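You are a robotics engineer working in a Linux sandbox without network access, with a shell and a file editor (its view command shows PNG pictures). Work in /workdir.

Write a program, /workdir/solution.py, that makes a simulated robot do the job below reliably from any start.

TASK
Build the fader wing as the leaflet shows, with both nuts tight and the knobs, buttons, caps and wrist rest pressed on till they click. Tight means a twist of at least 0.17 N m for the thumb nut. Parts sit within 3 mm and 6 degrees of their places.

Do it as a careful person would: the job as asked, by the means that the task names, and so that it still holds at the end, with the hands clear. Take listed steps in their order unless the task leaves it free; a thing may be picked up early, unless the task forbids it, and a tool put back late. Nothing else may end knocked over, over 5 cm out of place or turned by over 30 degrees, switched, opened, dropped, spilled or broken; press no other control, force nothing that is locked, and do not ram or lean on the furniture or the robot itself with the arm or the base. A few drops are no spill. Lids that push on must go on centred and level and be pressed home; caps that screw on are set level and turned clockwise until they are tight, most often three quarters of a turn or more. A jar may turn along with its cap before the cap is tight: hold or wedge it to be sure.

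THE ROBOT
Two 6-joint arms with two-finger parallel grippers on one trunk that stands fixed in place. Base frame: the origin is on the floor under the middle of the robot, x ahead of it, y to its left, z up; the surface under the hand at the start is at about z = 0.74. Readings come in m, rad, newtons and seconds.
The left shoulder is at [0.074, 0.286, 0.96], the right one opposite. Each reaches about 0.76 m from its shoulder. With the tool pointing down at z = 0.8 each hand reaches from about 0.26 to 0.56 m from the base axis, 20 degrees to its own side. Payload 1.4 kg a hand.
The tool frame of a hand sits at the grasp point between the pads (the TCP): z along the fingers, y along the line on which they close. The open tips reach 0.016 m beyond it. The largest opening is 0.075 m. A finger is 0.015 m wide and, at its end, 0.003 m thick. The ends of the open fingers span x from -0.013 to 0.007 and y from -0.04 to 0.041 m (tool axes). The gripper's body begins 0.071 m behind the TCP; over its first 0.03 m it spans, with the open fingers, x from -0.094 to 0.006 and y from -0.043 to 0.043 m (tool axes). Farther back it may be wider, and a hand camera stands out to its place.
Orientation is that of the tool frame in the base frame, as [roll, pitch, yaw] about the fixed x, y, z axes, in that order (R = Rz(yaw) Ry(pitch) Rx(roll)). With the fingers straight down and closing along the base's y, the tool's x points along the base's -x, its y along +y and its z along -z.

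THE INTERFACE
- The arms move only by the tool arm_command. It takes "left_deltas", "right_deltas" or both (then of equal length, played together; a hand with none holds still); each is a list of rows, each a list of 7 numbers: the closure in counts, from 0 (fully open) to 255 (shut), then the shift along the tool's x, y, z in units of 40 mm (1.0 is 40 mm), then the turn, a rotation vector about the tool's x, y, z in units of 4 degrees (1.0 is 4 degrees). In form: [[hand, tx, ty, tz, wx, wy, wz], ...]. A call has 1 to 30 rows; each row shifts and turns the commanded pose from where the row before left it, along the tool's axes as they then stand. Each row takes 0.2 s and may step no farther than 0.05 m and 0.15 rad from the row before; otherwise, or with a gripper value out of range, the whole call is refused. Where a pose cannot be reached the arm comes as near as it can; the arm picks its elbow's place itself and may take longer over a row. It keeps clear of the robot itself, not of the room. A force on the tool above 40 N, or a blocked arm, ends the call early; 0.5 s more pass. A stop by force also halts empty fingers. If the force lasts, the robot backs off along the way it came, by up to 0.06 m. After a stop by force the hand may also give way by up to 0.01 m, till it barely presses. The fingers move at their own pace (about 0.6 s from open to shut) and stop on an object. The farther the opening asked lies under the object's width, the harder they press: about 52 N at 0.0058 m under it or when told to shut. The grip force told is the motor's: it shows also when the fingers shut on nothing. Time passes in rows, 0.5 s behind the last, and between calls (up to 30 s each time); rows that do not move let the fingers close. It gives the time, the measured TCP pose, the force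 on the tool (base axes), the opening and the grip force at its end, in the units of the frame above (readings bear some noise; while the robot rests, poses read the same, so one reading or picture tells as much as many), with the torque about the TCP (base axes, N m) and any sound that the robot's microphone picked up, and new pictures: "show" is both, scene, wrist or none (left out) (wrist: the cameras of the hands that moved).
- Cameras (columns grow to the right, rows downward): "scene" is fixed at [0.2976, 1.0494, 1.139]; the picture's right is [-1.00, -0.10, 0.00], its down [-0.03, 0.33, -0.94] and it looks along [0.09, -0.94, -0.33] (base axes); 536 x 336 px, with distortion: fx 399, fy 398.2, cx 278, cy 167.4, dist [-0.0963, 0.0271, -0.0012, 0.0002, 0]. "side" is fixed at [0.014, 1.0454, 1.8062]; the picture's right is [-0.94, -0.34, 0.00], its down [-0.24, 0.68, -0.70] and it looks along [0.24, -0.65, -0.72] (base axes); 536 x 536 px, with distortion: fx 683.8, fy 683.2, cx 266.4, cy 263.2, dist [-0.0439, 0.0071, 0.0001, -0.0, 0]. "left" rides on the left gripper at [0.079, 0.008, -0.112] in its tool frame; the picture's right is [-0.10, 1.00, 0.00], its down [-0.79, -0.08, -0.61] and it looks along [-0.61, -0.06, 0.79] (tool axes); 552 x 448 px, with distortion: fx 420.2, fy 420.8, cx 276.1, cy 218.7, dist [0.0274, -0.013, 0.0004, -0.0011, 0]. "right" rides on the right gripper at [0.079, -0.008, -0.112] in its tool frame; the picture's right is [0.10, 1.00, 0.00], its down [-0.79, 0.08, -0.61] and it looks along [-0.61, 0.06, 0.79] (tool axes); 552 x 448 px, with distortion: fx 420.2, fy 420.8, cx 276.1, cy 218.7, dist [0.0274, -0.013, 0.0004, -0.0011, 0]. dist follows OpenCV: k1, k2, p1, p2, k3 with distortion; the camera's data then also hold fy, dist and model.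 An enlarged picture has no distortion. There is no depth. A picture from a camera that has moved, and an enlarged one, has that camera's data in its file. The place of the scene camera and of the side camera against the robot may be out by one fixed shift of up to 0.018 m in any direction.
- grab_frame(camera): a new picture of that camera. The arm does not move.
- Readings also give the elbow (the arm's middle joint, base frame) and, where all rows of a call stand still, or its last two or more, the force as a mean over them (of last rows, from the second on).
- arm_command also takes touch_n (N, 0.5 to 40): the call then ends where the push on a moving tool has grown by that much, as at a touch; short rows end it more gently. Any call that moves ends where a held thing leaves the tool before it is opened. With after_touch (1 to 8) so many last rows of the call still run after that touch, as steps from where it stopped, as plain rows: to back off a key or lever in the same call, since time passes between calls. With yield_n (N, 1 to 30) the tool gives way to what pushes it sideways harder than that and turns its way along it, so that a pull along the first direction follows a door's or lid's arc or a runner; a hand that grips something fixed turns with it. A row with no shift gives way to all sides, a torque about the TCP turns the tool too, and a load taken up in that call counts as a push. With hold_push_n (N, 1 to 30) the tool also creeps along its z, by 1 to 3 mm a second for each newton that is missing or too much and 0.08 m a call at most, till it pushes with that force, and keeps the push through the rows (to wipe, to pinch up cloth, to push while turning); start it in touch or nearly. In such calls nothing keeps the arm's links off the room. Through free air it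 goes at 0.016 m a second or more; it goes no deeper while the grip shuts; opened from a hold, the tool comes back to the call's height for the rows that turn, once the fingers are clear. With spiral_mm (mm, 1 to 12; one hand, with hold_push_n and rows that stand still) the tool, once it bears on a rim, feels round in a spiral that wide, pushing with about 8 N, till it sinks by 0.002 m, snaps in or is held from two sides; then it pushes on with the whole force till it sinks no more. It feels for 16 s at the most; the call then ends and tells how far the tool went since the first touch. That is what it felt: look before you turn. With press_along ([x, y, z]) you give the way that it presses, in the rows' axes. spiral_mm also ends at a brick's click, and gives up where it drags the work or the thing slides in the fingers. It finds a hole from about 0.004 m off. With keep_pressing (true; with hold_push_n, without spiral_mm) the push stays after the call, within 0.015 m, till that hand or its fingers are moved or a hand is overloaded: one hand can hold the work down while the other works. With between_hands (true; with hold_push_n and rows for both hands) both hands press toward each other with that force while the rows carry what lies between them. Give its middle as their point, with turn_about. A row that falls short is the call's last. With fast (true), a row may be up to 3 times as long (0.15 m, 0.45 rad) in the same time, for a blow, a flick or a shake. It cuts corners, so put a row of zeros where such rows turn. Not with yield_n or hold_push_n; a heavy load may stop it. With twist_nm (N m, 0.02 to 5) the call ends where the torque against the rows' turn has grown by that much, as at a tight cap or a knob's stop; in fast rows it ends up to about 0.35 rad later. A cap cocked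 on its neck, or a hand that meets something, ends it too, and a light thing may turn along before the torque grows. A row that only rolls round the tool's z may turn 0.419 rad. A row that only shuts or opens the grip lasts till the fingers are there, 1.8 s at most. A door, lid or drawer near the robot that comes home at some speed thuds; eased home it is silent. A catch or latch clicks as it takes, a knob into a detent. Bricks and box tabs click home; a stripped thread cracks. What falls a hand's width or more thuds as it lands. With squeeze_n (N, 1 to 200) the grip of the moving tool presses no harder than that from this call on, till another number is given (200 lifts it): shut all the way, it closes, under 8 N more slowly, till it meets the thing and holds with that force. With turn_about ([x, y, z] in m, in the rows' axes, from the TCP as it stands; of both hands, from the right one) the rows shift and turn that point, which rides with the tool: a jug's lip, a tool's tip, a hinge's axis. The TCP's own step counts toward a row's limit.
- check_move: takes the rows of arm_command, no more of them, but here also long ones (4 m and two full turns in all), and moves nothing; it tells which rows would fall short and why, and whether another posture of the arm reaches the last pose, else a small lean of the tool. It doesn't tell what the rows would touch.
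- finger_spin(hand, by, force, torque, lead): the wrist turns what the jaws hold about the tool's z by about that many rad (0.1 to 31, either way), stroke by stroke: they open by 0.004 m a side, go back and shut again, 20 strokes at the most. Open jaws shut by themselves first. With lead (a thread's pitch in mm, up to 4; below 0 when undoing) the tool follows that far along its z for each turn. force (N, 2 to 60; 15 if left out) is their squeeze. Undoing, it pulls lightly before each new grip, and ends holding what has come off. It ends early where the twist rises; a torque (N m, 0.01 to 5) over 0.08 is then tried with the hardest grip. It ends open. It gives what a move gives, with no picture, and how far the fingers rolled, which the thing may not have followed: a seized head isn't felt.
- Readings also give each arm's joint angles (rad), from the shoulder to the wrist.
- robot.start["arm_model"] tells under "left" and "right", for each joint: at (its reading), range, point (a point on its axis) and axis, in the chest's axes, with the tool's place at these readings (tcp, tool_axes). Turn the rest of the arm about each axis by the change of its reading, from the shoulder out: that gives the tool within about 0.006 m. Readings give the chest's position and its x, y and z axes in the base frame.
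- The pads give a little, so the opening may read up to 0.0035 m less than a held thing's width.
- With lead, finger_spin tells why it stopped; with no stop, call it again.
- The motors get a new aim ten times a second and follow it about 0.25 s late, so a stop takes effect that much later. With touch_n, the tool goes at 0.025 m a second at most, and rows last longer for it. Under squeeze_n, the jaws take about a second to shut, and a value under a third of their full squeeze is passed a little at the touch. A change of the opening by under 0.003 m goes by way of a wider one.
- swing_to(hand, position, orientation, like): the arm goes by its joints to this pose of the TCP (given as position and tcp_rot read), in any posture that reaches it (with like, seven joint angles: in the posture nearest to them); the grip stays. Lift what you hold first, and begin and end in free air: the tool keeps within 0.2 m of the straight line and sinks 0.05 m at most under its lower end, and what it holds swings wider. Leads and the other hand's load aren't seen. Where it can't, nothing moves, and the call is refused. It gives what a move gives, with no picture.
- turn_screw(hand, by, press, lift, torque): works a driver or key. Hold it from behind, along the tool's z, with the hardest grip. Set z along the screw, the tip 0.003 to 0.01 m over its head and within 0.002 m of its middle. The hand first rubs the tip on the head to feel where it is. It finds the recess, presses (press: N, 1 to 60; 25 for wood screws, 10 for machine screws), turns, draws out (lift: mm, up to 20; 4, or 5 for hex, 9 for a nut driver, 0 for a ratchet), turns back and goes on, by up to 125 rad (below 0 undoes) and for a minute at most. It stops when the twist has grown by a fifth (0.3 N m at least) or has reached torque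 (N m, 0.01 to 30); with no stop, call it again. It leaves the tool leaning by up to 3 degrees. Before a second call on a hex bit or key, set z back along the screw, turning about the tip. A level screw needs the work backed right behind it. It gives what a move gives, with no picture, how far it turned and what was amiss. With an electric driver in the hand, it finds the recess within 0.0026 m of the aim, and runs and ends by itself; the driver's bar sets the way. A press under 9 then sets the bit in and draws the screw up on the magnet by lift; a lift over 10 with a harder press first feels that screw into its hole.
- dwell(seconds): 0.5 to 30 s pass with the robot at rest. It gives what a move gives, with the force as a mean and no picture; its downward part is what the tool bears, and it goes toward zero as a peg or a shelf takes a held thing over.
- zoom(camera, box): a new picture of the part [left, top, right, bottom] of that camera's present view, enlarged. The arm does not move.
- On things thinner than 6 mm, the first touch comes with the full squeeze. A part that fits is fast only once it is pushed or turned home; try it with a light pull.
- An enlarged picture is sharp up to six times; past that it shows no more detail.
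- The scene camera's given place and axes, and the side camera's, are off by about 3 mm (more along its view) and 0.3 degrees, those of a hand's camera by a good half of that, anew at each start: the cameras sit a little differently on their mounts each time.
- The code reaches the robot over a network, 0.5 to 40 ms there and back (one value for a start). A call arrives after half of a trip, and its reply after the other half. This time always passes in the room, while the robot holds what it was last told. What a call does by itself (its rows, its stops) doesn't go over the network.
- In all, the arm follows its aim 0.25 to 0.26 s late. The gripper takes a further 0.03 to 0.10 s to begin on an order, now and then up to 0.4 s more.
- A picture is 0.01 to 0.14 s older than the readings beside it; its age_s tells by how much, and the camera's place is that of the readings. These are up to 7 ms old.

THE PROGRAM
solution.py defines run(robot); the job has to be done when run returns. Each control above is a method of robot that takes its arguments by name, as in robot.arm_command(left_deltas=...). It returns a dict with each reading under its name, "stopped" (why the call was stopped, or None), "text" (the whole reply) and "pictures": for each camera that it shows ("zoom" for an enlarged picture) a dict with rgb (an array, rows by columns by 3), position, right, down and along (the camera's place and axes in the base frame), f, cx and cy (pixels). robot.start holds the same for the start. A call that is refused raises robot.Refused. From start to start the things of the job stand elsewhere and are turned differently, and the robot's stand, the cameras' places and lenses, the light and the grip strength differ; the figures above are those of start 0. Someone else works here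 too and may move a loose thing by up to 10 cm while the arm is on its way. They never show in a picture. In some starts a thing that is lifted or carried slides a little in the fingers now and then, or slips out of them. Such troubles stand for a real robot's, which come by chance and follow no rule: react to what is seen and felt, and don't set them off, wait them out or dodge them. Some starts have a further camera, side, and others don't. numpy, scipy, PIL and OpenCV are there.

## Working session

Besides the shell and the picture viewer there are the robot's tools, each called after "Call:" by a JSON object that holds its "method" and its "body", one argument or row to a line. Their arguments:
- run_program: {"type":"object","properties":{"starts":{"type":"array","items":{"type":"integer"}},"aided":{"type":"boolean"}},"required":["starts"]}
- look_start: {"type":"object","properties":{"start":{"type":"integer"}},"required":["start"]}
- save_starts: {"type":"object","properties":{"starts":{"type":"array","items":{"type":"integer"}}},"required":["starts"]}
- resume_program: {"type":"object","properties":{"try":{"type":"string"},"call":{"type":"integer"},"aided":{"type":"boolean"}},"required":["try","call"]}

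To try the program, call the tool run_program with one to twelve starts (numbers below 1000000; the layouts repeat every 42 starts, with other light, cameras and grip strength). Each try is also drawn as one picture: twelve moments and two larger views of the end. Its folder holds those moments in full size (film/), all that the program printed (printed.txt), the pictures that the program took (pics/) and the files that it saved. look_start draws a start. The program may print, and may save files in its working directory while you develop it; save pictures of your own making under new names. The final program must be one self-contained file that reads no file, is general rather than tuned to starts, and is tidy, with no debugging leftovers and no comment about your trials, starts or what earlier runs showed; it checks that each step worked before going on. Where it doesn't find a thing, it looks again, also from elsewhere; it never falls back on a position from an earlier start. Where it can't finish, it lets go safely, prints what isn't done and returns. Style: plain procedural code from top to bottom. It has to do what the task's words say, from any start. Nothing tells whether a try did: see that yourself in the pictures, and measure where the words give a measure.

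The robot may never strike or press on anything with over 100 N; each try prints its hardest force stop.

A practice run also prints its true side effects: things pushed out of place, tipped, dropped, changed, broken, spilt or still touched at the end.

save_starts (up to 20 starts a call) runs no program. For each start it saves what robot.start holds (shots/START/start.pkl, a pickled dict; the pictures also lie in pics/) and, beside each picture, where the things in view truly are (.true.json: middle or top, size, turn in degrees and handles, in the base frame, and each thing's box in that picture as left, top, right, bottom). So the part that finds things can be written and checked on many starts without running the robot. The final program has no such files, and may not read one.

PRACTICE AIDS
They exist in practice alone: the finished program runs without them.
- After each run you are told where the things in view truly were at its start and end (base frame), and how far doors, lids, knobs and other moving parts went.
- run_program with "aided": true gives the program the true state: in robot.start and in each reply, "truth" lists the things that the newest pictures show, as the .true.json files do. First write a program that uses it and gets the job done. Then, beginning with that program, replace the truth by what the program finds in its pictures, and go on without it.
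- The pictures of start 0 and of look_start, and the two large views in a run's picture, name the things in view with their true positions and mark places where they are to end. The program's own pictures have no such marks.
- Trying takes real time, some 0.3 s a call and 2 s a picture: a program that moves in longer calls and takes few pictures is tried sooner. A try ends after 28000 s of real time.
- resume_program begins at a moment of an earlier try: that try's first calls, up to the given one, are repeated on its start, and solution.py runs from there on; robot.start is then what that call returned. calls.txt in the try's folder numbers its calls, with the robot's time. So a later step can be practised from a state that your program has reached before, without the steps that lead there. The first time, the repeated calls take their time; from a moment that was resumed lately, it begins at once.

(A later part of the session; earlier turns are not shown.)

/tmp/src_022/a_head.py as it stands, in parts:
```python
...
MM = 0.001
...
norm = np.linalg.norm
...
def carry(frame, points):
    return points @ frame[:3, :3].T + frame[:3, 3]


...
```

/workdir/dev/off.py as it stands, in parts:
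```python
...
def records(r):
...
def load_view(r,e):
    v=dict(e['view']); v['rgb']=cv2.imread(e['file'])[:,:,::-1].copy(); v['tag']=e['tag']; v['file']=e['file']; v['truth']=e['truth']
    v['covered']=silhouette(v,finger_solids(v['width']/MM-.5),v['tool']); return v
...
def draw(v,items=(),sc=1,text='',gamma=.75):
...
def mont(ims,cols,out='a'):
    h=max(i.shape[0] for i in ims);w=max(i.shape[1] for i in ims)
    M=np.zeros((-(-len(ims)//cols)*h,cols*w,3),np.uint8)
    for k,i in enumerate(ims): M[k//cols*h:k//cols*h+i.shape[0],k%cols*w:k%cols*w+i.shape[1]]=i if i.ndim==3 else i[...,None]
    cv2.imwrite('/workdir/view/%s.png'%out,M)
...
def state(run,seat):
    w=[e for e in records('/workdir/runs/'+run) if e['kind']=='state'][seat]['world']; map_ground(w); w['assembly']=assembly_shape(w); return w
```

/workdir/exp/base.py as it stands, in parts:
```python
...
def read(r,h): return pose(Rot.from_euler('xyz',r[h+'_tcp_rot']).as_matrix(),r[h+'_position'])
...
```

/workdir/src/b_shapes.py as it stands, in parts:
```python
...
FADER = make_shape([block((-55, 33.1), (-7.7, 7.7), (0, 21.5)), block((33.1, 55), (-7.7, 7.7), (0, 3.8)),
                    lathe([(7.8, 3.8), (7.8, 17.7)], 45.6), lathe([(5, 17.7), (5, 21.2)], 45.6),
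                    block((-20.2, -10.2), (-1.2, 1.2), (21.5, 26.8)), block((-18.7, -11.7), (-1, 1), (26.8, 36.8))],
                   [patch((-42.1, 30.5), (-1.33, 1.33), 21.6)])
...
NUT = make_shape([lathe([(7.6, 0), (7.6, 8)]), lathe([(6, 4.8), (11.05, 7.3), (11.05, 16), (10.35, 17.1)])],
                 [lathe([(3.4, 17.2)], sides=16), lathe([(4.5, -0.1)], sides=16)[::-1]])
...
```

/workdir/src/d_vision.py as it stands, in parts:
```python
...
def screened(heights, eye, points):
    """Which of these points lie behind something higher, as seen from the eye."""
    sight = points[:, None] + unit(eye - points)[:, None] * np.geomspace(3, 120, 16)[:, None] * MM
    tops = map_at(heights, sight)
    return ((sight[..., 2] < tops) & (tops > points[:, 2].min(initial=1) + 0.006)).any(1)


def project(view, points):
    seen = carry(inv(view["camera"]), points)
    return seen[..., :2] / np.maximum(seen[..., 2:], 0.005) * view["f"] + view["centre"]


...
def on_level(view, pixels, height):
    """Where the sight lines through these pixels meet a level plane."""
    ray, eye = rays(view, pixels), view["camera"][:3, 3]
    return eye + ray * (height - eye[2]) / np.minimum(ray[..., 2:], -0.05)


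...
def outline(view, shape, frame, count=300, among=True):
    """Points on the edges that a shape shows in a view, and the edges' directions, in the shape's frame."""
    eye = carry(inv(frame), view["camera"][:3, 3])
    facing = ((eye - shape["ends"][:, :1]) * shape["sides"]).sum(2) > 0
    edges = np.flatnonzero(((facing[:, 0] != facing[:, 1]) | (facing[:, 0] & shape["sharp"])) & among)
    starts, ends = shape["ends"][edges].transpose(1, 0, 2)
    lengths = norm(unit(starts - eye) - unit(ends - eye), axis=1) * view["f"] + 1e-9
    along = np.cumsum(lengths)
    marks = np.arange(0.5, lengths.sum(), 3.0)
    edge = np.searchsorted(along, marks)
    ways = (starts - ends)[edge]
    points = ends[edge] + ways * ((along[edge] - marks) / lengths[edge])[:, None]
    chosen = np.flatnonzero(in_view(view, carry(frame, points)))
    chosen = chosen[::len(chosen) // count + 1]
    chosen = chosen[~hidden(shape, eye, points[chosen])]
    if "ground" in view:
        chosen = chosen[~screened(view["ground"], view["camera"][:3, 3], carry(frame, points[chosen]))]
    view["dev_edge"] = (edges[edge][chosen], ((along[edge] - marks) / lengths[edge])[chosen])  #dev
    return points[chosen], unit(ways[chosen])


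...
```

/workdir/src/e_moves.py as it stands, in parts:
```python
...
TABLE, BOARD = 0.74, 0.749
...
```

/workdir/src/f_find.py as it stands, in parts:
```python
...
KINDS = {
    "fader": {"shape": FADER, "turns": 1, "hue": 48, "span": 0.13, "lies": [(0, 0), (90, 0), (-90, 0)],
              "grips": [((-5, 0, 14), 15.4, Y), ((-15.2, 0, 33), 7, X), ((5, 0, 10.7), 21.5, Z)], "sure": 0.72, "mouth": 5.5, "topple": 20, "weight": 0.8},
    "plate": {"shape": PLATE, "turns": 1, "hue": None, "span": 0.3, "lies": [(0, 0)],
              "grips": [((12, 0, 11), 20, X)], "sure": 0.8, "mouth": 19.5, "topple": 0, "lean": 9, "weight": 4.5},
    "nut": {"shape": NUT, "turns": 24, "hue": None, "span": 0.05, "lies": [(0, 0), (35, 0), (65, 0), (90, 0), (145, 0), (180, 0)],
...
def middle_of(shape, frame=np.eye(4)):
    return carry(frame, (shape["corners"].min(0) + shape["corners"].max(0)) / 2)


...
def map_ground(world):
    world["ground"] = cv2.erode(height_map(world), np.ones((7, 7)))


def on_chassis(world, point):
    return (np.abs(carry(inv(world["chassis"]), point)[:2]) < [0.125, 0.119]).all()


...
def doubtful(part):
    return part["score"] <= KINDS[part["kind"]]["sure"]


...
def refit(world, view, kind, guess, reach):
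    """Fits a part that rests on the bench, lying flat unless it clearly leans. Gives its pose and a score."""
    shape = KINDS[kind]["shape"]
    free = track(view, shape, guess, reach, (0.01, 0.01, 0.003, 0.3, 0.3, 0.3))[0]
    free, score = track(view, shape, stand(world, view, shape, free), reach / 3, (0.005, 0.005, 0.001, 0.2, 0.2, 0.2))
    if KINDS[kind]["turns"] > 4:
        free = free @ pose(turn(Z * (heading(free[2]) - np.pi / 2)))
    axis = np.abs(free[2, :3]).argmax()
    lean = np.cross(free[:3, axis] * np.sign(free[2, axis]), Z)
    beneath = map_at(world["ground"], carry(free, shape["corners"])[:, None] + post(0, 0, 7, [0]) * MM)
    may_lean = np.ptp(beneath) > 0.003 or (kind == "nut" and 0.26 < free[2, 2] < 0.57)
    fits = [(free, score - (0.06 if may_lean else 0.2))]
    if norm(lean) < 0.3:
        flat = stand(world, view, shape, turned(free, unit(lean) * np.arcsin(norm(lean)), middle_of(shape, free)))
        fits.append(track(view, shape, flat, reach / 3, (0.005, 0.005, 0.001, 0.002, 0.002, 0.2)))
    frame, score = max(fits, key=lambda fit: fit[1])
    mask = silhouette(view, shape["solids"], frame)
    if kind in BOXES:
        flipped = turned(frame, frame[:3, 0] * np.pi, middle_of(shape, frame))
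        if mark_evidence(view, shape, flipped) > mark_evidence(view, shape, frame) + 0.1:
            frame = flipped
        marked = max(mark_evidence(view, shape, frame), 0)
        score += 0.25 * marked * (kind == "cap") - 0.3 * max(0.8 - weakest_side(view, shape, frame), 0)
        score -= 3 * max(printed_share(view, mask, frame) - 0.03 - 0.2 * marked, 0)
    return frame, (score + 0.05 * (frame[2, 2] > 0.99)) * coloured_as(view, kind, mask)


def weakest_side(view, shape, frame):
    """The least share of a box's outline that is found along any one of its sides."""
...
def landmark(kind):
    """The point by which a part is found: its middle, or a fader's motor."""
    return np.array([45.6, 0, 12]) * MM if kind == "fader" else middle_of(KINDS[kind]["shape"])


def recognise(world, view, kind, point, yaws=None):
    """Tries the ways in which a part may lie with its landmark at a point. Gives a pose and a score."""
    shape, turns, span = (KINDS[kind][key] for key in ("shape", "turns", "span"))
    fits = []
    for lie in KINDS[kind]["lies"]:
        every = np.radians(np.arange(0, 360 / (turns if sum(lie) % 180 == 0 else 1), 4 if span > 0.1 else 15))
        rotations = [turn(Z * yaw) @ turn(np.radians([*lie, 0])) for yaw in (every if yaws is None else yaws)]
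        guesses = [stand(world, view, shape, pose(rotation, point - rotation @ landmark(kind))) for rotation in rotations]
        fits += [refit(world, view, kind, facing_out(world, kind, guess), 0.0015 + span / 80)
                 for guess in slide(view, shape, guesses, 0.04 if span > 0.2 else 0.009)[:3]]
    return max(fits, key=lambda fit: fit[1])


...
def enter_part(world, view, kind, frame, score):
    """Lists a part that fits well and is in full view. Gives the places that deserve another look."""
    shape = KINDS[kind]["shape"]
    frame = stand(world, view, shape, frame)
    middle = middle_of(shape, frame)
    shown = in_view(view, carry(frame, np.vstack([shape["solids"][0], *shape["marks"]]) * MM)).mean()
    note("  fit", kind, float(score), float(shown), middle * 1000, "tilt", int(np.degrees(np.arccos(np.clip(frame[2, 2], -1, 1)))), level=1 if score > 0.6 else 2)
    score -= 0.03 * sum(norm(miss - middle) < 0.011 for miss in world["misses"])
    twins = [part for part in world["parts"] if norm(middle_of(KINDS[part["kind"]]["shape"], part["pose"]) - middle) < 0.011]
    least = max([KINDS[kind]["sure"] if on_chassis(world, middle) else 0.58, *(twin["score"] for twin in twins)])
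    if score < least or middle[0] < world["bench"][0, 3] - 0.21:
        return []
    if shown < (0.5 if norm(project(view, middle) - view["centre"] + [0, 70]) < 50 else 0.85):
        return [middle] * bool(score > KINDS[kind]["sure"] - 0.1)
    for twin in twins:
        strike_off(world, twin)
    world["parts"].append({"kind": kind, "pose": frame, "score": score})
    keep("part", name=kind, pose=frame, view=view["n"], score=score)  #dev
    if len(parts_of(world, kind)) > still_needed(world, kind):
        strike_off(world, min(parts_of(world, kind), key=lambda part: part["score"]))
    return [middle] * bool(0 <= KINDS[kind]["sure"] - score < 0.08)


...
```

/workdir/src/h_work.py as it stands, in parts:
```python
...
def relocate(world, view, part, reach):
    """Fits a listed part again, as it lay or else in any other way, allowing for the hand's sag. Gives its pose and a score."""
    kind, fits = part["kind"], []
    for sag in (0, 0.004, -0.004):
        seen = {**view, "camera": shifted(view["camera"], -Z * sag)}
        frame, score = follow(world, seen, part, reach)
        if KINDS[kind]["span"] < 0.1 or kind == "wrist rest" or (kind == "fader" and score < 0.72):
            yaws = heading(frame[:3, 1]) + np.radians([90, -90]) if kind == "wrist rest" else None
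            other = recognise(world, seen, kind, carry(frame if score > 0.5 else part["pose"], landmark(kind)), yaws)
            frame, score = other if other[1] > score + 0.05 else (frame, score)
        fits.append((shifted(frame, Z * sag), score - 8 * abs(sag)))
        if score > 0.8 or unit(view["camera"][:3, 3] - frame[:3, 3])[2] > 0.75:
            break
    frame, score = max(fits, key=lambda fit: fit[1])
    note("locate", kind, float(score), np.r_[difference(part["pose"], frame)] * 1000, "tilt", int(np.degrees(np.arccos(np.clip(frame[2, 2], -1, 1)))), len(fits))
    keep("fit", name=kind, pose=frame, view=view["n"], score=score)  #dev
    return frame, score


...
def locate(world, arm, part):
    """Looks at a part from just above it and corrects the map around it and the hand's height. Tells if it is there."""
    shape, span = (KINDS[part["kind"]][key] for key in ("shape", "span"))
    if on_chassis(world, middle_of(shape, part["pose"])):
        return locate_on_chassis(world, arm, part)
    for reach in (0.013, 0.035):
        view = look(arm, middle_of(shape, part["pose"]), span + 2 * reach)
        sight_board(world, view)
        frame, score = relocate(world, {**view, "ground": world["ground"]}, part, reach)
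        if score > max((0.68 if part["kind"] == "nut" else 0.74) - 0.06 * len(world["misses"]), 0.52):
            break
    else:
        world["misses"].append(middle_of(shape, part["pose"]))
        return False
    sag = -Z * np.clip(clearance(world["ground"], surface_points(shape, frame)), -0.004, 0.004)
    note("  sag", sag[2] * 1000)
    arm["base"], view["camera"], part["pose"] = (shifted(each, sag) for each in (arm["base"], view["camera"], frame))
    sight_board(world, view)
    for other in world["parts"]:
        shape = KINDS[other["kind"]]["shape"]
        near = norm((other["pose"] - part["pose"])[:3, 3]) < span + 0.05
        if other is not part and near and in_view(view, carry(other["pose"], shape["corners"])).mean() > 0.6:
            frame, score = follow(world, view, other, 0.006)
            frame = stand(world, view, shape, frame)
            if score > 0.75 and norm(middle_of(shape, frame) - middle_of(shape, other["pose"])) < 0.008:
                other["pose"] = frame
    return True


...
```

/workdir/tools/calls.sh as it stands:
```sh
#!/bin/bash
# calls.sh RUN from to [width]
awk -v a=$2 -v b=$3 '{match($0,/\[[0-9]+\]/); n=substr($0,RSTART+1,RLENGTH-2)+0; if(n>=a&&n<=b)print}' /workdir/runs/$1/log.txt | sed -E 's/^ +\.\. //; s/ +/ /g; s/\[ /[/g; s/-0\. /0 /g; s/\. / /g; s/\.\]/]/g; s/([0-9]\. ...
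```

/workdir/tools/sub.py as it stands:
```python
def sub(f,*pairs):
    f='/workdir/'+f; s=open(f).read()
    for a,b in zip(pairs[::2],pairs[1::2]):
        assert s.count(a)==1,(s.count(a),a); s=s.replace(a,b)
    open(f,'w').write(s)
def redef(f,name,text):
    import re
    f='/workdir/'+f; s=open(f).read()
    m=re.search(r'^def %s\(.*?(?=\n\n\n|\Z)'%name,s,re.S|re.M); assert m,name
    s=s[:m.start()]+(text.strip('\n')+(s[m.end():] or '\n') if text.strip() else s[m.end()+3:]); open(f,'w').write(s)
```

```bash
cd /workdir && cat > /tmp/e2.py <<'E'
exec(open('/workdir/tools/sub.py').read())
sub('src/f_find.py',
'''    least = max([KINDS[kind]["sure"] if on_chassis(world, middle) else 0.58, *(twin["score"] for twin in twins)])
    if score < least or middle[0] < world["bench"][0, 3] - 0.21:
''','''    least = max([KINDS[kind]["sure"] if on_chassis(world, middle) else 0.58, *(twin["score"] for twin in twins)])
    if score < least or middle[0] < world["bench"][0, 3] - 0.21 or not all(doubtful(twin) for twin in twins):
''')
E
python3 /tmp/e2.py; cat > dev/t_loc.py <<'E'
# t_loc.py RUN starts... : redo the weak locates offline
exec(open('/workdir/dev/off.py').read())
ims=[]
for k in sys.argv[3:]:
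    run='%s_start%s'%(sys.argv[1],k); R=records('/workdir/runs/'+run); V={e['view']['n']:e for e in R if e['kind']=='view'}; w=None; listed=[]; done=[]
    for e in R:
        if e['kind']=='state': w=e['world']; listed=list(w['parts']); fresh=True
        if e['kind']=='part': listed.append(dict(kind=e['name'],pose=e['pose'],score=e['score']))
        if e['kind']=='fit' and e['tag'].startswith('pre') and e['score']<.74 and e['name'] in KINDS and KINDS[e['name']]['span']<.2:
            c=[p for p in listed if p['kind']==e['name'] and norm((p['pose']-e['pose'])[:3,3])<.04]
            if not c or any(abs(e['view']-d)<2 for d in done): continue
            done.append(e['view'])
            if fresh: map_ground(w); fresh=False
            v=load_view(run,V[e['view']]); t=time.time(); v['ground']=w['ground']
            f,s=relocate(w,v,c[-1],.013)
            print(k,e['view'],e['name'],'%.2f -> %.2f'%(e['score'],s),'listed %.2f'%c[-1]['score'],'%.1fs'%(time.time()-t),flush=True)
            ims.append(draw(v,[(KINDS[e['name']]['shape'],f)],.45,'%s %.2f>%.2f'%(k,e['score'],s)))
mont(ims,6,sys.argv[2])
E
(python3 dev/t_loc.py 023 a 2 5 6 8 11 > /tmp/o1 2>&1 &  python3 dev/t_loc.py 023 b 12 16 17 18 19 > /tmp/o2 2>&1; wait); cat /tmp/o1 /tmp/o2
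```

```text
2 790 nut 0.17 -> 0.17 listed 0.73 0.3s
2 1028 button 0.00 -> 0.00 listed 1.05 0.2s
2 1037 button 0.00 -> 0.00 listed 1.05 0.2s
2 1046 button 0.00 -> 0.00 listed 0.87 0.2s
2 1170 yellow knob 0.70 -> 0.67 listed 0.76 0.2s
5 1316 cap 0.29 -> 1.14 listed 1.20 1.3s
5 1325 cap 0.31 -> 1.13 listed 1.15 1.2s
5 1334 cap 0.28 -> 1.14 listed 1.13 1.2s
5 1343 cap 0.28 -> 1.13 listed 1.12 1.3s
6 775 button 0.66 -> 1.02 listed 1.04 0.6s
6 784 button 0.35 -> 0.83 listed 1.05 0.7s
6 794 button 0.58 -> 1.02 listed 1.05 0.7s
6 901 button 0.69 -> 0.92 listed 0.85 0.7s
6 912 button 0.35 -> 0.04 listed 0.85 0.7s
6 923 button 0.38 -> 0.95 listed 1.05 0.7s
6 934 button 0.33 -> 0.93 listed 1.05 0.7s
8 853 button 0.47 -> 0.62 listed 1.03 0.2s
8 862 button 0.44 -> 0.59 listed 1.03 0.2s
8 871 button 0.43 -> 0.57 listed 1.05 0.2s
8 894 button 0.54 -> 0.54 listed 1.00 0.2s
11 1135 red knob 0.72 -> 0.72 listed 0.66 0.2s
11 1194 yellow knob 0.57 -> 0.57 listed 0.59 0.2s
11 1308 yellow knob 0.62 -> 0.73 listed 0.64 0.6s
11 1320 yellow knob 0.57 -> 0.57 listed 0.72 0.2s
12 814 fader 0.53 -> 0.53 listed 0.64 0.4s
12 998 fader 0.74 -> 0.74 listed 1.50 0.1s
12 1053 fader 0.66 -> 0.66 listed 1.50 0.4s
12 1068 fader 0.66 -> 0.66 listed 0.77 0.4s
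16 667 nut 0.40 -> 0.40 listed 0.61 0.3s
16 797 nut 0.29 -> 0.53 listed 0.61 0.3s
16 1082 nut 0.39 -> 0.39 listed 0.58 0.3s
16 1208 nut 0.37 -> 0.37 listed 0.60 0.3s
16 1868 yellow knob 0.46 -> 0.46 listed 0.78 0.2s
16 1976 yellow knob 0.53 -> 0.53 listed 0.64 0.2s
16 2128 yellow knob 0.49 -> 0.85 listed 0.61 0.4s
17 702 nut 0.73 -> 0.73 listed 0.68 0.3s
17 864 nut 0.70 -> 0.70 listed 0.65 0.4s
17 868 nut 0.67 -> 0.68 listed 0.65 0.3s
17 873 nut 0.65 -> 0.69 listed 0.65 0.3s
17 894 nut 0.57 -> 0.57 listed 0.65 0.4s
17 1042 button 0.71 -> 0.71 listed 1.04 0.2s
17 1157 button 0.69 -> 0.69 listed 1.02 0.2s
18 779 button 0.42 -> 0.69 listed 1.00 0.2s
18 788 button 0.38 -> 0.72 listed 0.75 0.2s
18 797 button 0.40 -> 0.66 listed 0.71 0.2s
18 876 button 0.46 -> 0.62 listed 1.05 0.2s
18 885 button 0.42 -> 0.71 listed 0.72 0.2s
18 954 button 0.39 -> 0.63 listed 1.05 0.2s
18 963 button 0.17 -> 0.23 listed 0.74 0.6s
18 1012 button 0.45 -> 0.70 listed 0.91 0.2s
18 1026 button 0.39 -> 0.79 listed 0.74 0.2s
18 1035 button 0.47 -> 0.72 listed 0.75 0.2s
18 1044 button 0.43 -> 0.72 listed 0.72 0.2s
19 570 fader 0.69 -> 0.69 listed 0.75 0.4s
19 579 fader 0.74 -> 0.74 listed 0.79 0.1s
```

View /workdir/view/a.png

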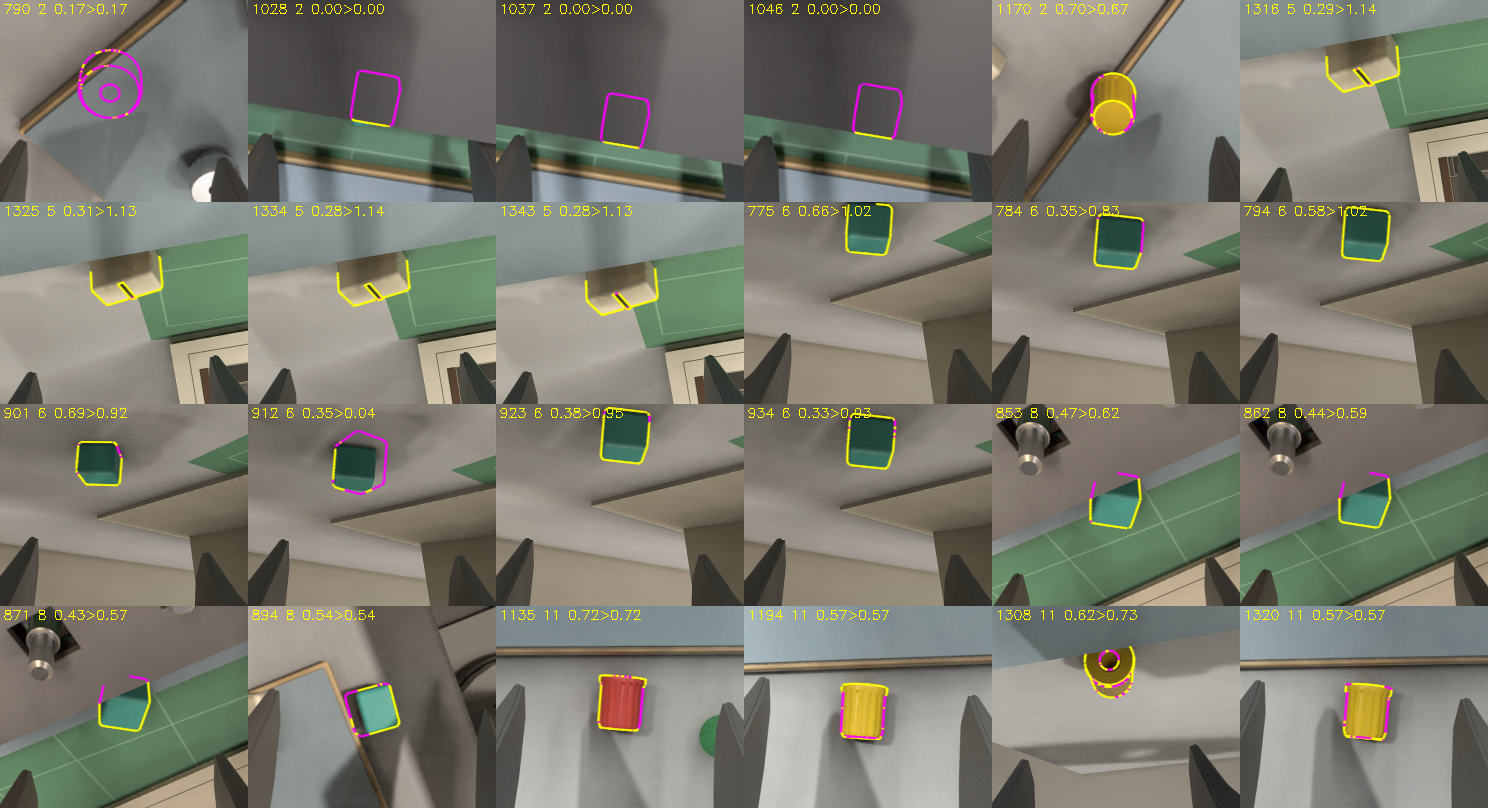

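View /workdir/view/b.png

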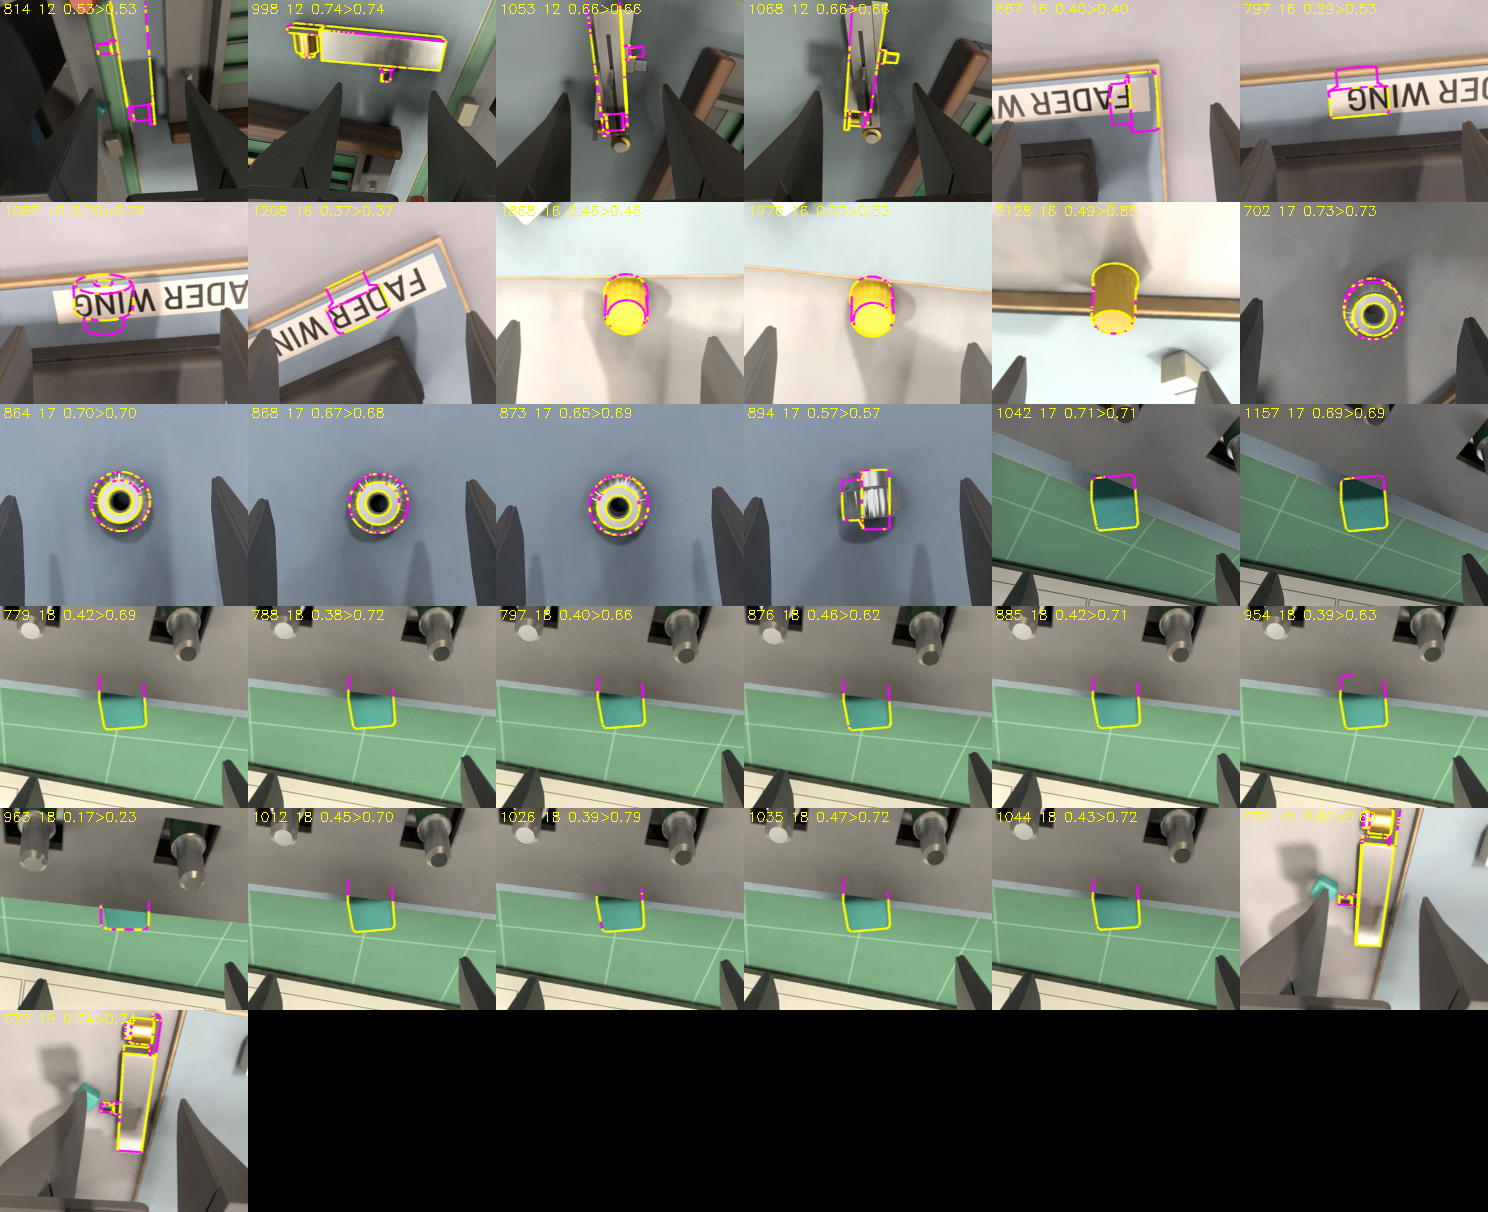

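```bash
cd /workdir && grep -n "^KNOB\|^NUT\|^ROBOT_STAND\|^BENCH\|^BUTTON\|^CAP\|^FADER" -A2 src/b_shapes.py | cut -c1-220; grep -n "def lathe" -A8 src/b_shapes.py; cat > /tmp/t1.py <<'E'
exec(open('/workdir/dev/off.py').read())
ims=[]
for run,ns in(('023_start11',(1135,1194,1320,1308)),('023_start17',(894,864)),('023_start2',(1170,)),('023_start16',(2128,))):
    R=records('/workdir/runs/'+run); V={e['view']['n']:e for e in R if e['kind']=='view'}
    for n in ns:
        e=[e for e in R if e['kind']=='fit' and e['view']==n][0]; v=load_view(run,V[n]); sh=KINDS[e['name']]['shape']
        c=(project(v,middle_of(sh,e['pose']))*2).astype(int)
        im=np.pad(draw(v,[(sh,e['pose'])],2),((200,200),(200,200),(0,0)))
        ims.append(im[c[1]+10:c[1]+390,c[0]+10:c[0]+390])
mont(ims,4)
E
python3 /tmp/t1.py
```

```text
109:FADER = make_shape([block((-55, 33.1), (-7.7, 7.7), (0, 21.5)), block((33.1, 55), (-7.7, 7.7), (0, 3.8)),
110-                    lathe([(7.8, 3.8), (7.8, 17.7)], 45.6), lathe([(5, 17.7), (5, 21.2)], 45.6),
111-                    block((-20.2, -10.2), (-1.2, 1.2), (21.5, 26.8)), block((-18.7, -11.7), (-1, 1), (26.8, 36.8))],
--
113:CAP = make_shape([rounded(block((-12, 12), (-6.5, 6.5), (0, 14.1)), 1.5)], [patch((-1.05, 1.05), (-6.1, 6.1), 14.25)])
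114:BUTTON = make_shape([rounded(post(0, 0, 8, (0, 13.1)), 1.7)], [patch((-2.8, 2.8), (-2.8, 2.8), -0.1)[::-1]])
115:KNOB = make_shape([lathe([(8.55, 0), (8.55, 2), (6.5, 5)]), lathe([(7.85, 1), (7.85, 16.8), (6.95, 19)])],
116-                  [lathe([(3.35, -0.1)], sides=16)[::-1]])
117:NUT = make_shape([lathe([(7.6, 0), (7.6, 8)]), lathe([(6, 4.8), (11.05, 7.3), (11.05, 16), (10.35, 17.1)])],
118-                 [lathe([(3.4, 17.2)], sides=16), lathe([(4.5, -0.1)], sides=16)[::-1]])
119-PLATE = make_shape([block((-109.4, 109.2), (-106.2, 106.2), (0, 2.4)), rounded(block((3.7, 20.4), (-76, 76), (0, 19.1)), 1.5)],
--
124:ROBOT_STAND = [block((-100, 164), (-460, 460), (0, 875))]
125-
126-# The bench around the chassis: the board, the leaflet's stand, the bins and the wall.
127:BENCH = [block((-160, 160), (-400, 400), (-9, 0)), block((-400, 600), (-1200, -780), (0, 900)),
128-         *(block((195 + 20 * k, 600), (-220, 220), (0, 40 + 40 * k)) for k in range(8)),
129-         *(block((x, 600), (420 * side, 900 * side), (0, top)) for x, top in ((225, 115), (300, 220)) for side in (1, -1))]
14:def lathe(profile, x=0.0, y=0.0, sides=24):
15-    angles = np.arange(sides) * 2 * np.pi / sides
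16-    return np.vstack([np.c_[x + radius * np.cos(angles), y + radius * np.sin(angles), np.full(sides, z)]
17-                      for radius, z in profile])
18-
19-
20-def rounded(corners, radius):
21-    angles = np.radians([0, 30, 60, 90])
22-    ball = np.array([[np.cos(a) * np.cos(b), np.sin(a) * np.cos(b), np.sin(b)] for a in angles for b in angles])
```

View /workdir/view/a.png

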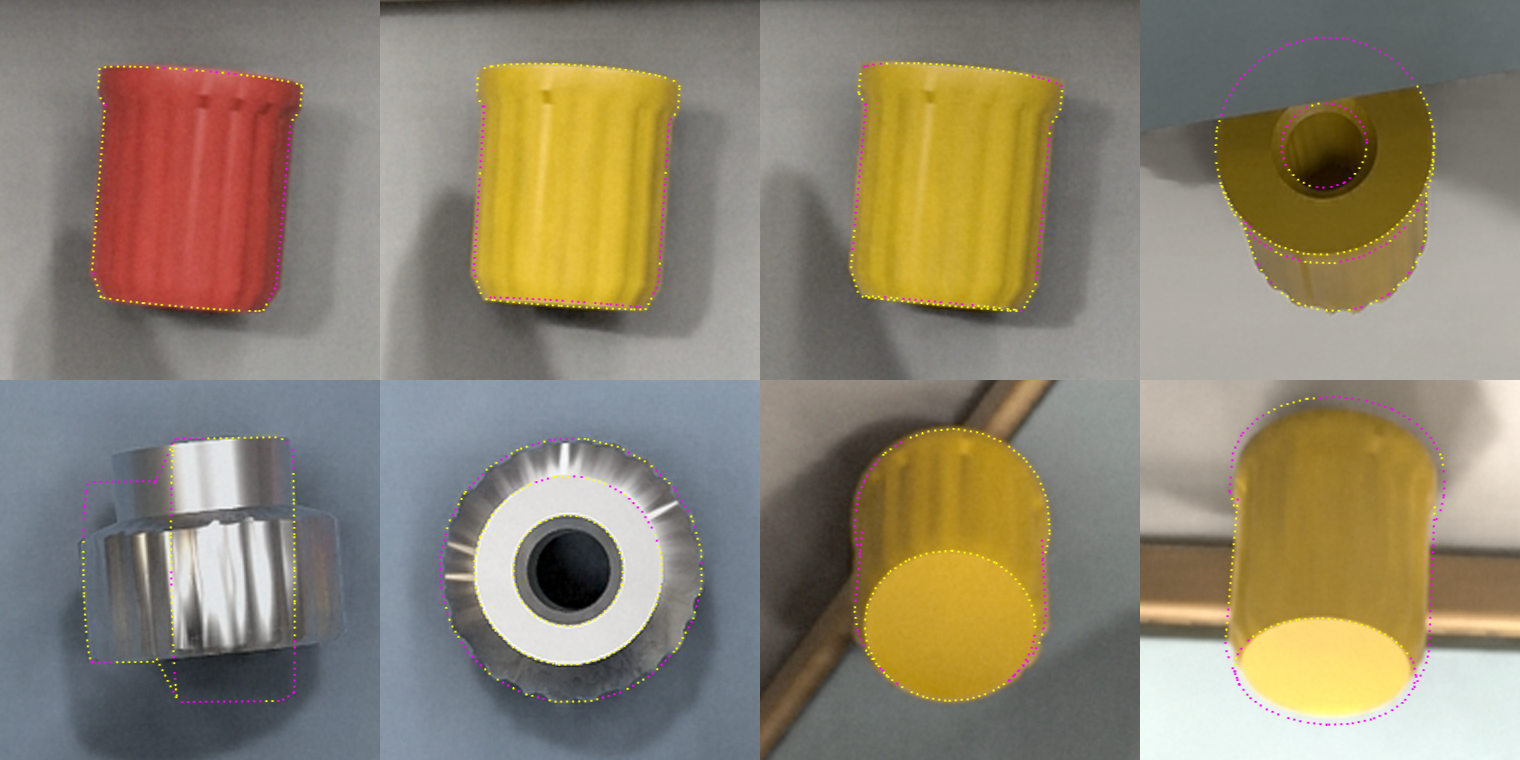

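```bash
cd /workdir && cat > /tmp/t1.py <<'E'
exec(open('/workdir/dev/off.py').read())
ims=[]
def half(v,s):
    u={k:x for k,x in v.items() if k not in('smooth','hsv')}; u['rgb']=cv2.resize(v['rgb'],None,fx=s,fy=s,interpolation=cv2.INTER_AREA); u['f']=v['f']*s; u['centre']=(v['centre']+.5)*s-.5
    u['covered']=cv2.resize(np.uint8(v['covered']),u['rgb'].shape[1::-1])>0; return u
for run in('023_start17','023_start5','023_start16'):
    R=records('/workdir/runs/'+run); V={e['view']['n']:e for e in R if e['kind']=='view'}; w=state(run,5)
    for e in R:
        if e['kind'] in('fit','part') and e['name']=='nut' and abs(e['pose'][2,2])<.8 and (e['tag'].startswith('pre') or e['kind']=='part') and e['score']>.5:
            v0=load_view(run,V[e['view']]); out=[]
            for s in(1,.6):
                v=half(v0,s); f,sc=recognise(w,v,'nut',middle_of(NUT,e['pose'])); out+=['%.2f tilt %d'%(sc,np.degrees(np.arccos(f[2,2])))]
                k=1/s*5.7/(v0['f']*MM/norm(f[:3,3]-v['camera'][:3,3]))
                c=(project(v,middle_of(NUT,f))*k).astype(int)
                im=np.pad(draw(v,[(NUT,f)],k),((200,200),(200,200),(0,0)))[c[1]+110:c[1]+290,c[0]+110:c[0]+290].copy()
                cv2.putText(im,'%d %.2f'%(e['view'],sc),(3,13),0,.45,(0,255,255)); ims.append(im)
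            print(run,e['view'],e['kind'],'%.2f'%e['score'],'%.1f px/mm'%(v0['f']*MM/norm(f[:3,3]-v['camera'][:3,3])),out)
mont(ims,8)
E
python3 /tmp/t1.py
```

```text
023_start17 79 part 0.61 7.9 px/mm ['0.50 tilt 93', '0.39 tilt 89']
023_start17 894 fit 0.57 5.9 px/mm ['0.68 tilt 90', '0.67 tilt 89']
023_start17 895 fit 0.75 3.5 px/mm ['0.75 tilt 90', '0.56 tilt 0']
023_start16 129 part 0.61 7.2 px/mm ['0.61 tilt 95', '0.63 tilt 95']
023_start16 680 part 0.61 7.6 px/mm ['0.56 tilt 89', '0.61 tilt 89']
023_start16 815 part 0.58 9.1 px/mm ['0.57 tilt 90', '0.65 tilt 90']
023_start16 1097 part 0.60 7.9 px/mm ['0.59 tilt 88', '0.66 tilt 88']
```

View /workdir/view/a.png

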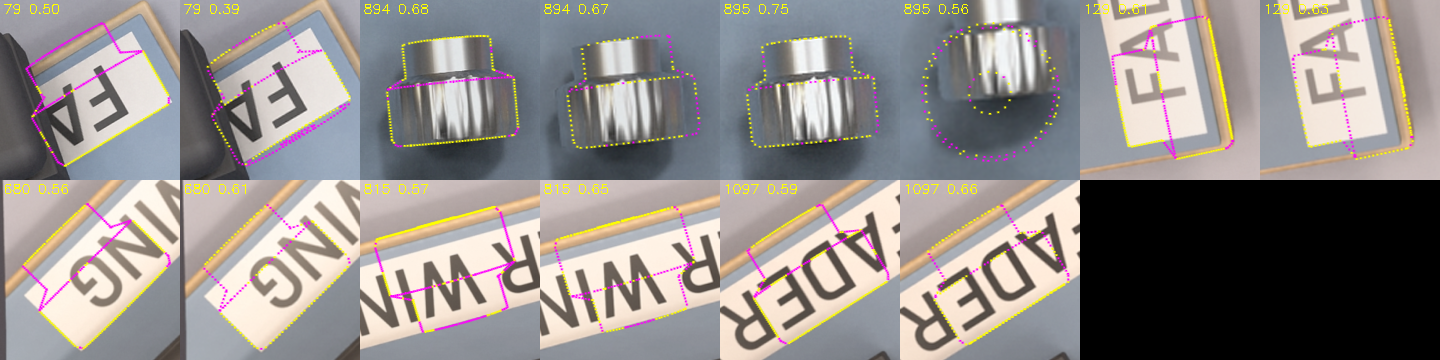

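```bash
cd /workdir && cat > /tmp/e2.py <<'E'
exec(open('/workdir/tools/sub.py').read())
sub('src/f_find.py',
'''def recognise(world, view, kind, point, yaws=None):''','''def recognise(world, view, kind, point, yaws=None, reach=0.009):''',
'''0.04 if span > 0.2 else 0.009)[:3]]''','''0.04 if span > 0.2 else reach)[:7 if kind == "nut" else 4]]''')
sub('src/h_work.py',
'''        if KINDS[kind]["span"] < 0.1 or kind == "wrist rest" or (kind == "fader" and score < 0.72):
''','''        if kind != "plate" and (kind != "fader" or score < 0.8):
''',
'''landmark(kind)), yaws)''','''landmark(kind)), yaws, reach)''',
'''{**view, "ground": world["ground"]}''','''{**view, "heights": cv2.dilate(world["ground"], np.ones((11, 11)))}''')
sub('src/d_vision.py','''    if "ground" in view:
        chosen = chosen[~screened(view["ground"],''','''    if "heights" in view:
        chosen = chosen[~screened(view["heights"],''',
'np.geomspace(3, 120, 16)','np.geomspace(5, 150, 36)')
sub('dev/t_loc.py',"v['ground']=w['ground']","v['heights']=cv2.dilate(w['ground'],np.ones((11,11)))")
E
python3 /tmp/e2.py; cat > /tmp/t1.py <<'E'
exec(open('/workdir/dev/off.py').read())
ims=[]
run='023_start16'
R=records('/workdir/runs/'+run); w=state(run,5)
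for e in R:
    if e['kind']=='view' and e['tag'] in('survey','again') and e['view']['f']>1500 and e['n']<1300:
        v=load_view(run,e); p=on_level(v,np.array(v['rgb'].shape[1::-1])/2,BOARD+.004)
        f,sc=recognise(w,v,'nut',p)
        if sc>.56:
            ims.append(draw(v,[(NUT,f)],.35,'%.2f t%d'%(sc,np.degrees(np.arccos(f[2,2])))))
mont(ims,8)
E
python3 /tmp/t1.py & python3 dev/t_loc.py 023 b 2 8 12 17 18 | cut -d' ' -f1-7 | paste - - - ; wait
```

```text
2 790 nut 0.17 -> 0.17 listed	2 1028 button 0.00 -> 0.00 listed	2 1037 button 0.00 -> 0.00 listed
2 1046 button 0.00 -> 0.00 listed	2 1170 yellow knob 0.70 -> 0.67	8 853 button 0.47 -> 1.02 listed
8 862 button 0.44 -> 1.02 listed	8 871 button 0.43 -> 1.02 listed	8 894 button 0.54 -> 0.54 listed
12 814 fader 0.53 -> 0.53 listed	12 998 fader 0.74 -> 0.74 listed	12 1053 fader 0.66 -> 0.68 listed
12 1068 fader 0.66 -> 0.66 listed	17 702 nut 0.73 -> 0.73 listed	17 864 nut 0.70 -> 0.70 listed
17 868 nut 0.67 -> 0.68 listed	17 873 nut 0.65 -> 0.69 listed	17 894 nut 0.57 -> 0.57 listed
17 1042 button 0.71 -> 1.05 listed	17 1157 button 0.69 -> 1.05 listed	18 779 button 0.42 -> 1.03 listed
18 788 button 0.38 -> 1.04 listed	18 797 button 0.40 -> 1.05 listed	18 876 button 0.46 -> 1.05 listed
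18 885 button 0.42 -> 1.05 listed	18 954 button 0.39 -> 1.05 listed	18 963 button 0.17 -> 0.70 listed
18 1012 button 0.45 -> 1.05 listed	18 1026 button 0.39 -> 0.99 listed	18 1035 button 0.47 -> 1.05 listed
18 1044 button 0.43 -> 1.05 listed		
```

View /workdir/view/a.png

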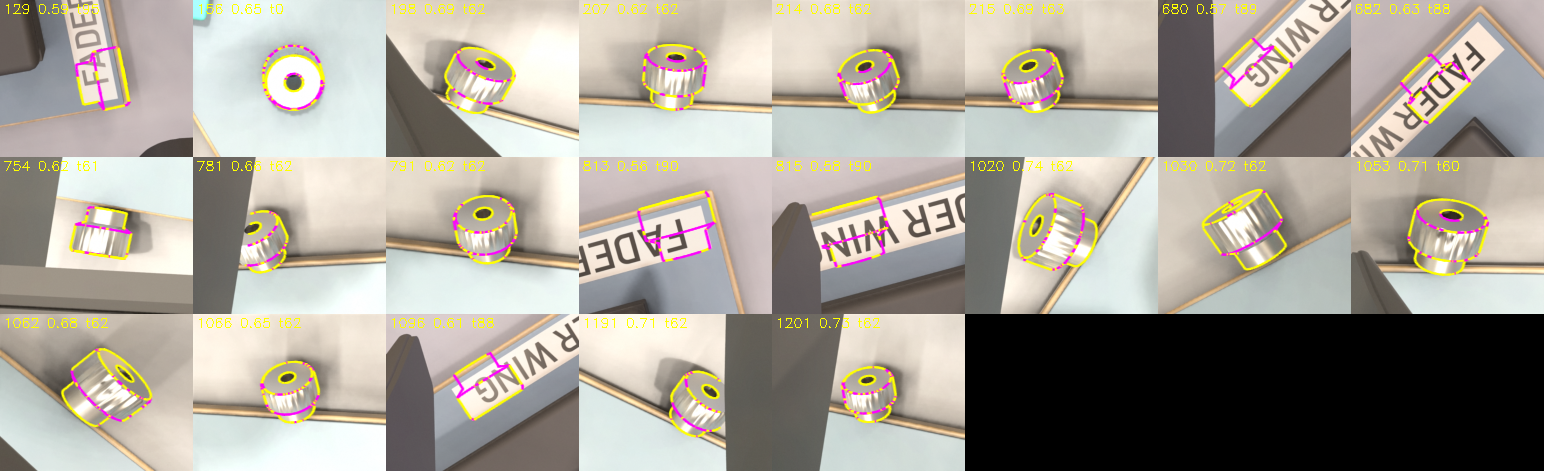

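```bash
cd /workdir && cat > /tmp/e2.py <<'E'
exec(open('/workdir/tools/sub.py').read())
sub('src/f_find.py',
'''    may_lean = np.ptp(beneath) > 0.003 or (kind == "nut" and 0.26 < free[2, 2] < 0.57)
    fits = [(free, score - (0.06 if may_lean else 0.2))]
''','''    on_both_rims = kind == "nut" and 0.35 < free[2, 2] < 0.55
    fits = [(free, score - (0 if on_both_rims else 0.06 if np.ptp(beneath) > 0.003 else 0.2))]
''',
'''    return frame, (score + 0.05 * (frame[2, 2] > 0.99))''','''    elif kind == "nut" and abs(frame[2, 2]) < 0.3:
        score -= 0.4 * max(0.3 - weakest_side(view, shape, frame), 0)
    return frame, (score + 0.05 * (frame[2, 2] > 0.99))''')
E
python3 /tmp/e2.py; tools/calls.sh 023_start12 1025 1070 150 | grep -v "renewed\|line_up\|nudge\|board" | head -30; cat > /tmp/t2.py <<'E'
exec(open('/workdir/dev/off.py').read())
ims=[]
run='023_start12'
R=records('/workdir/runs/'+run); w=state(run,3); V={e['view']['n']:e for e in R if e['kind']=='view'}
for n,px in((1053,(124,143)),(1068,(128,135))):
    v=load_view(run,V[n]); p=on_level(v,np.array(px)/.45,BOARD+.02)
    e=[e for e in R if e['kind']=='fit' and e['view']==n][0]; print((p-carry(e['pose'],landmark('fader')))*1000)
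    L=KINDS['fader']['lies']; KINDS['fader']['lies']=[(0,0)]
    f,sc=recognise(w,v,'fader',p-.008*Z); KINDS['fader']['lies']=L
    ims.append(draw(v,[(FADER,f)],1,'%.2f t%d'%(sc,np.degrees(np.arccos(f[2,2])))))
mont(ims,2)
E
python3 /tmp/t2.py
```

```text
[1029] locate fader 0.80 [2 4.7 0.4 0 -0.2 0.4] tilt 90
[1029] sag -0.39
[1033] grip 0.80 opening 25.00 width 10.90 7.00
[1035] held 0.85 [1.6 -0.9 -2 5.6 -22.5 -3.4] width 10.90
[1035] aside 1.14 [301.4 -35.6 750.4] tilt 10
[1039] held 0.89 [-0.2 -0.2 0.3 7.1 2.8 5.9] width 10.90
[1045] MOVE fader left seat_goals 0.12 [301.4 -35.6 749 ] z [-0.1 0 -1 ]
[1053] locate fader 0.65 [9.8 -2 0 0 0 -4.2] tilt 0
[1054] locate fader 0.69 [11.4 -1.2 0.2 0.1 0 7.5] tilt 0
[1060] survey right [313.1 -68.4 749 ] 4028
[1061] fit fader 0.76 1.00 [304.1 -37.8 767.4] tilt 0
[1061] MOVE fader left seat_goals 0.11 [304.1 -37.8 749 ] z [0 0 -1]
[1068] locate fader 0.66 [1.3 -16.1 7.8 -1520.2 -403.8 -156.5] tilt 90
[1069] locate fader 0.68 [1.6 -16.2 7.8 -1520.5 -402.9 -157.5] tilt 90
[1069] sag 0.02
[1069] FAILED fader
[1069] ==== SEAT 4 plate t 1910.30 cpu 184.12 wall 1846.46 MB 180
[1069] MOVE plate left seat_goals 0.17 [411.9 411 749 ] z [0 0 -1]
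[-1.5  0.3  8. ]
[ 6.9 14.9 12.2]
```

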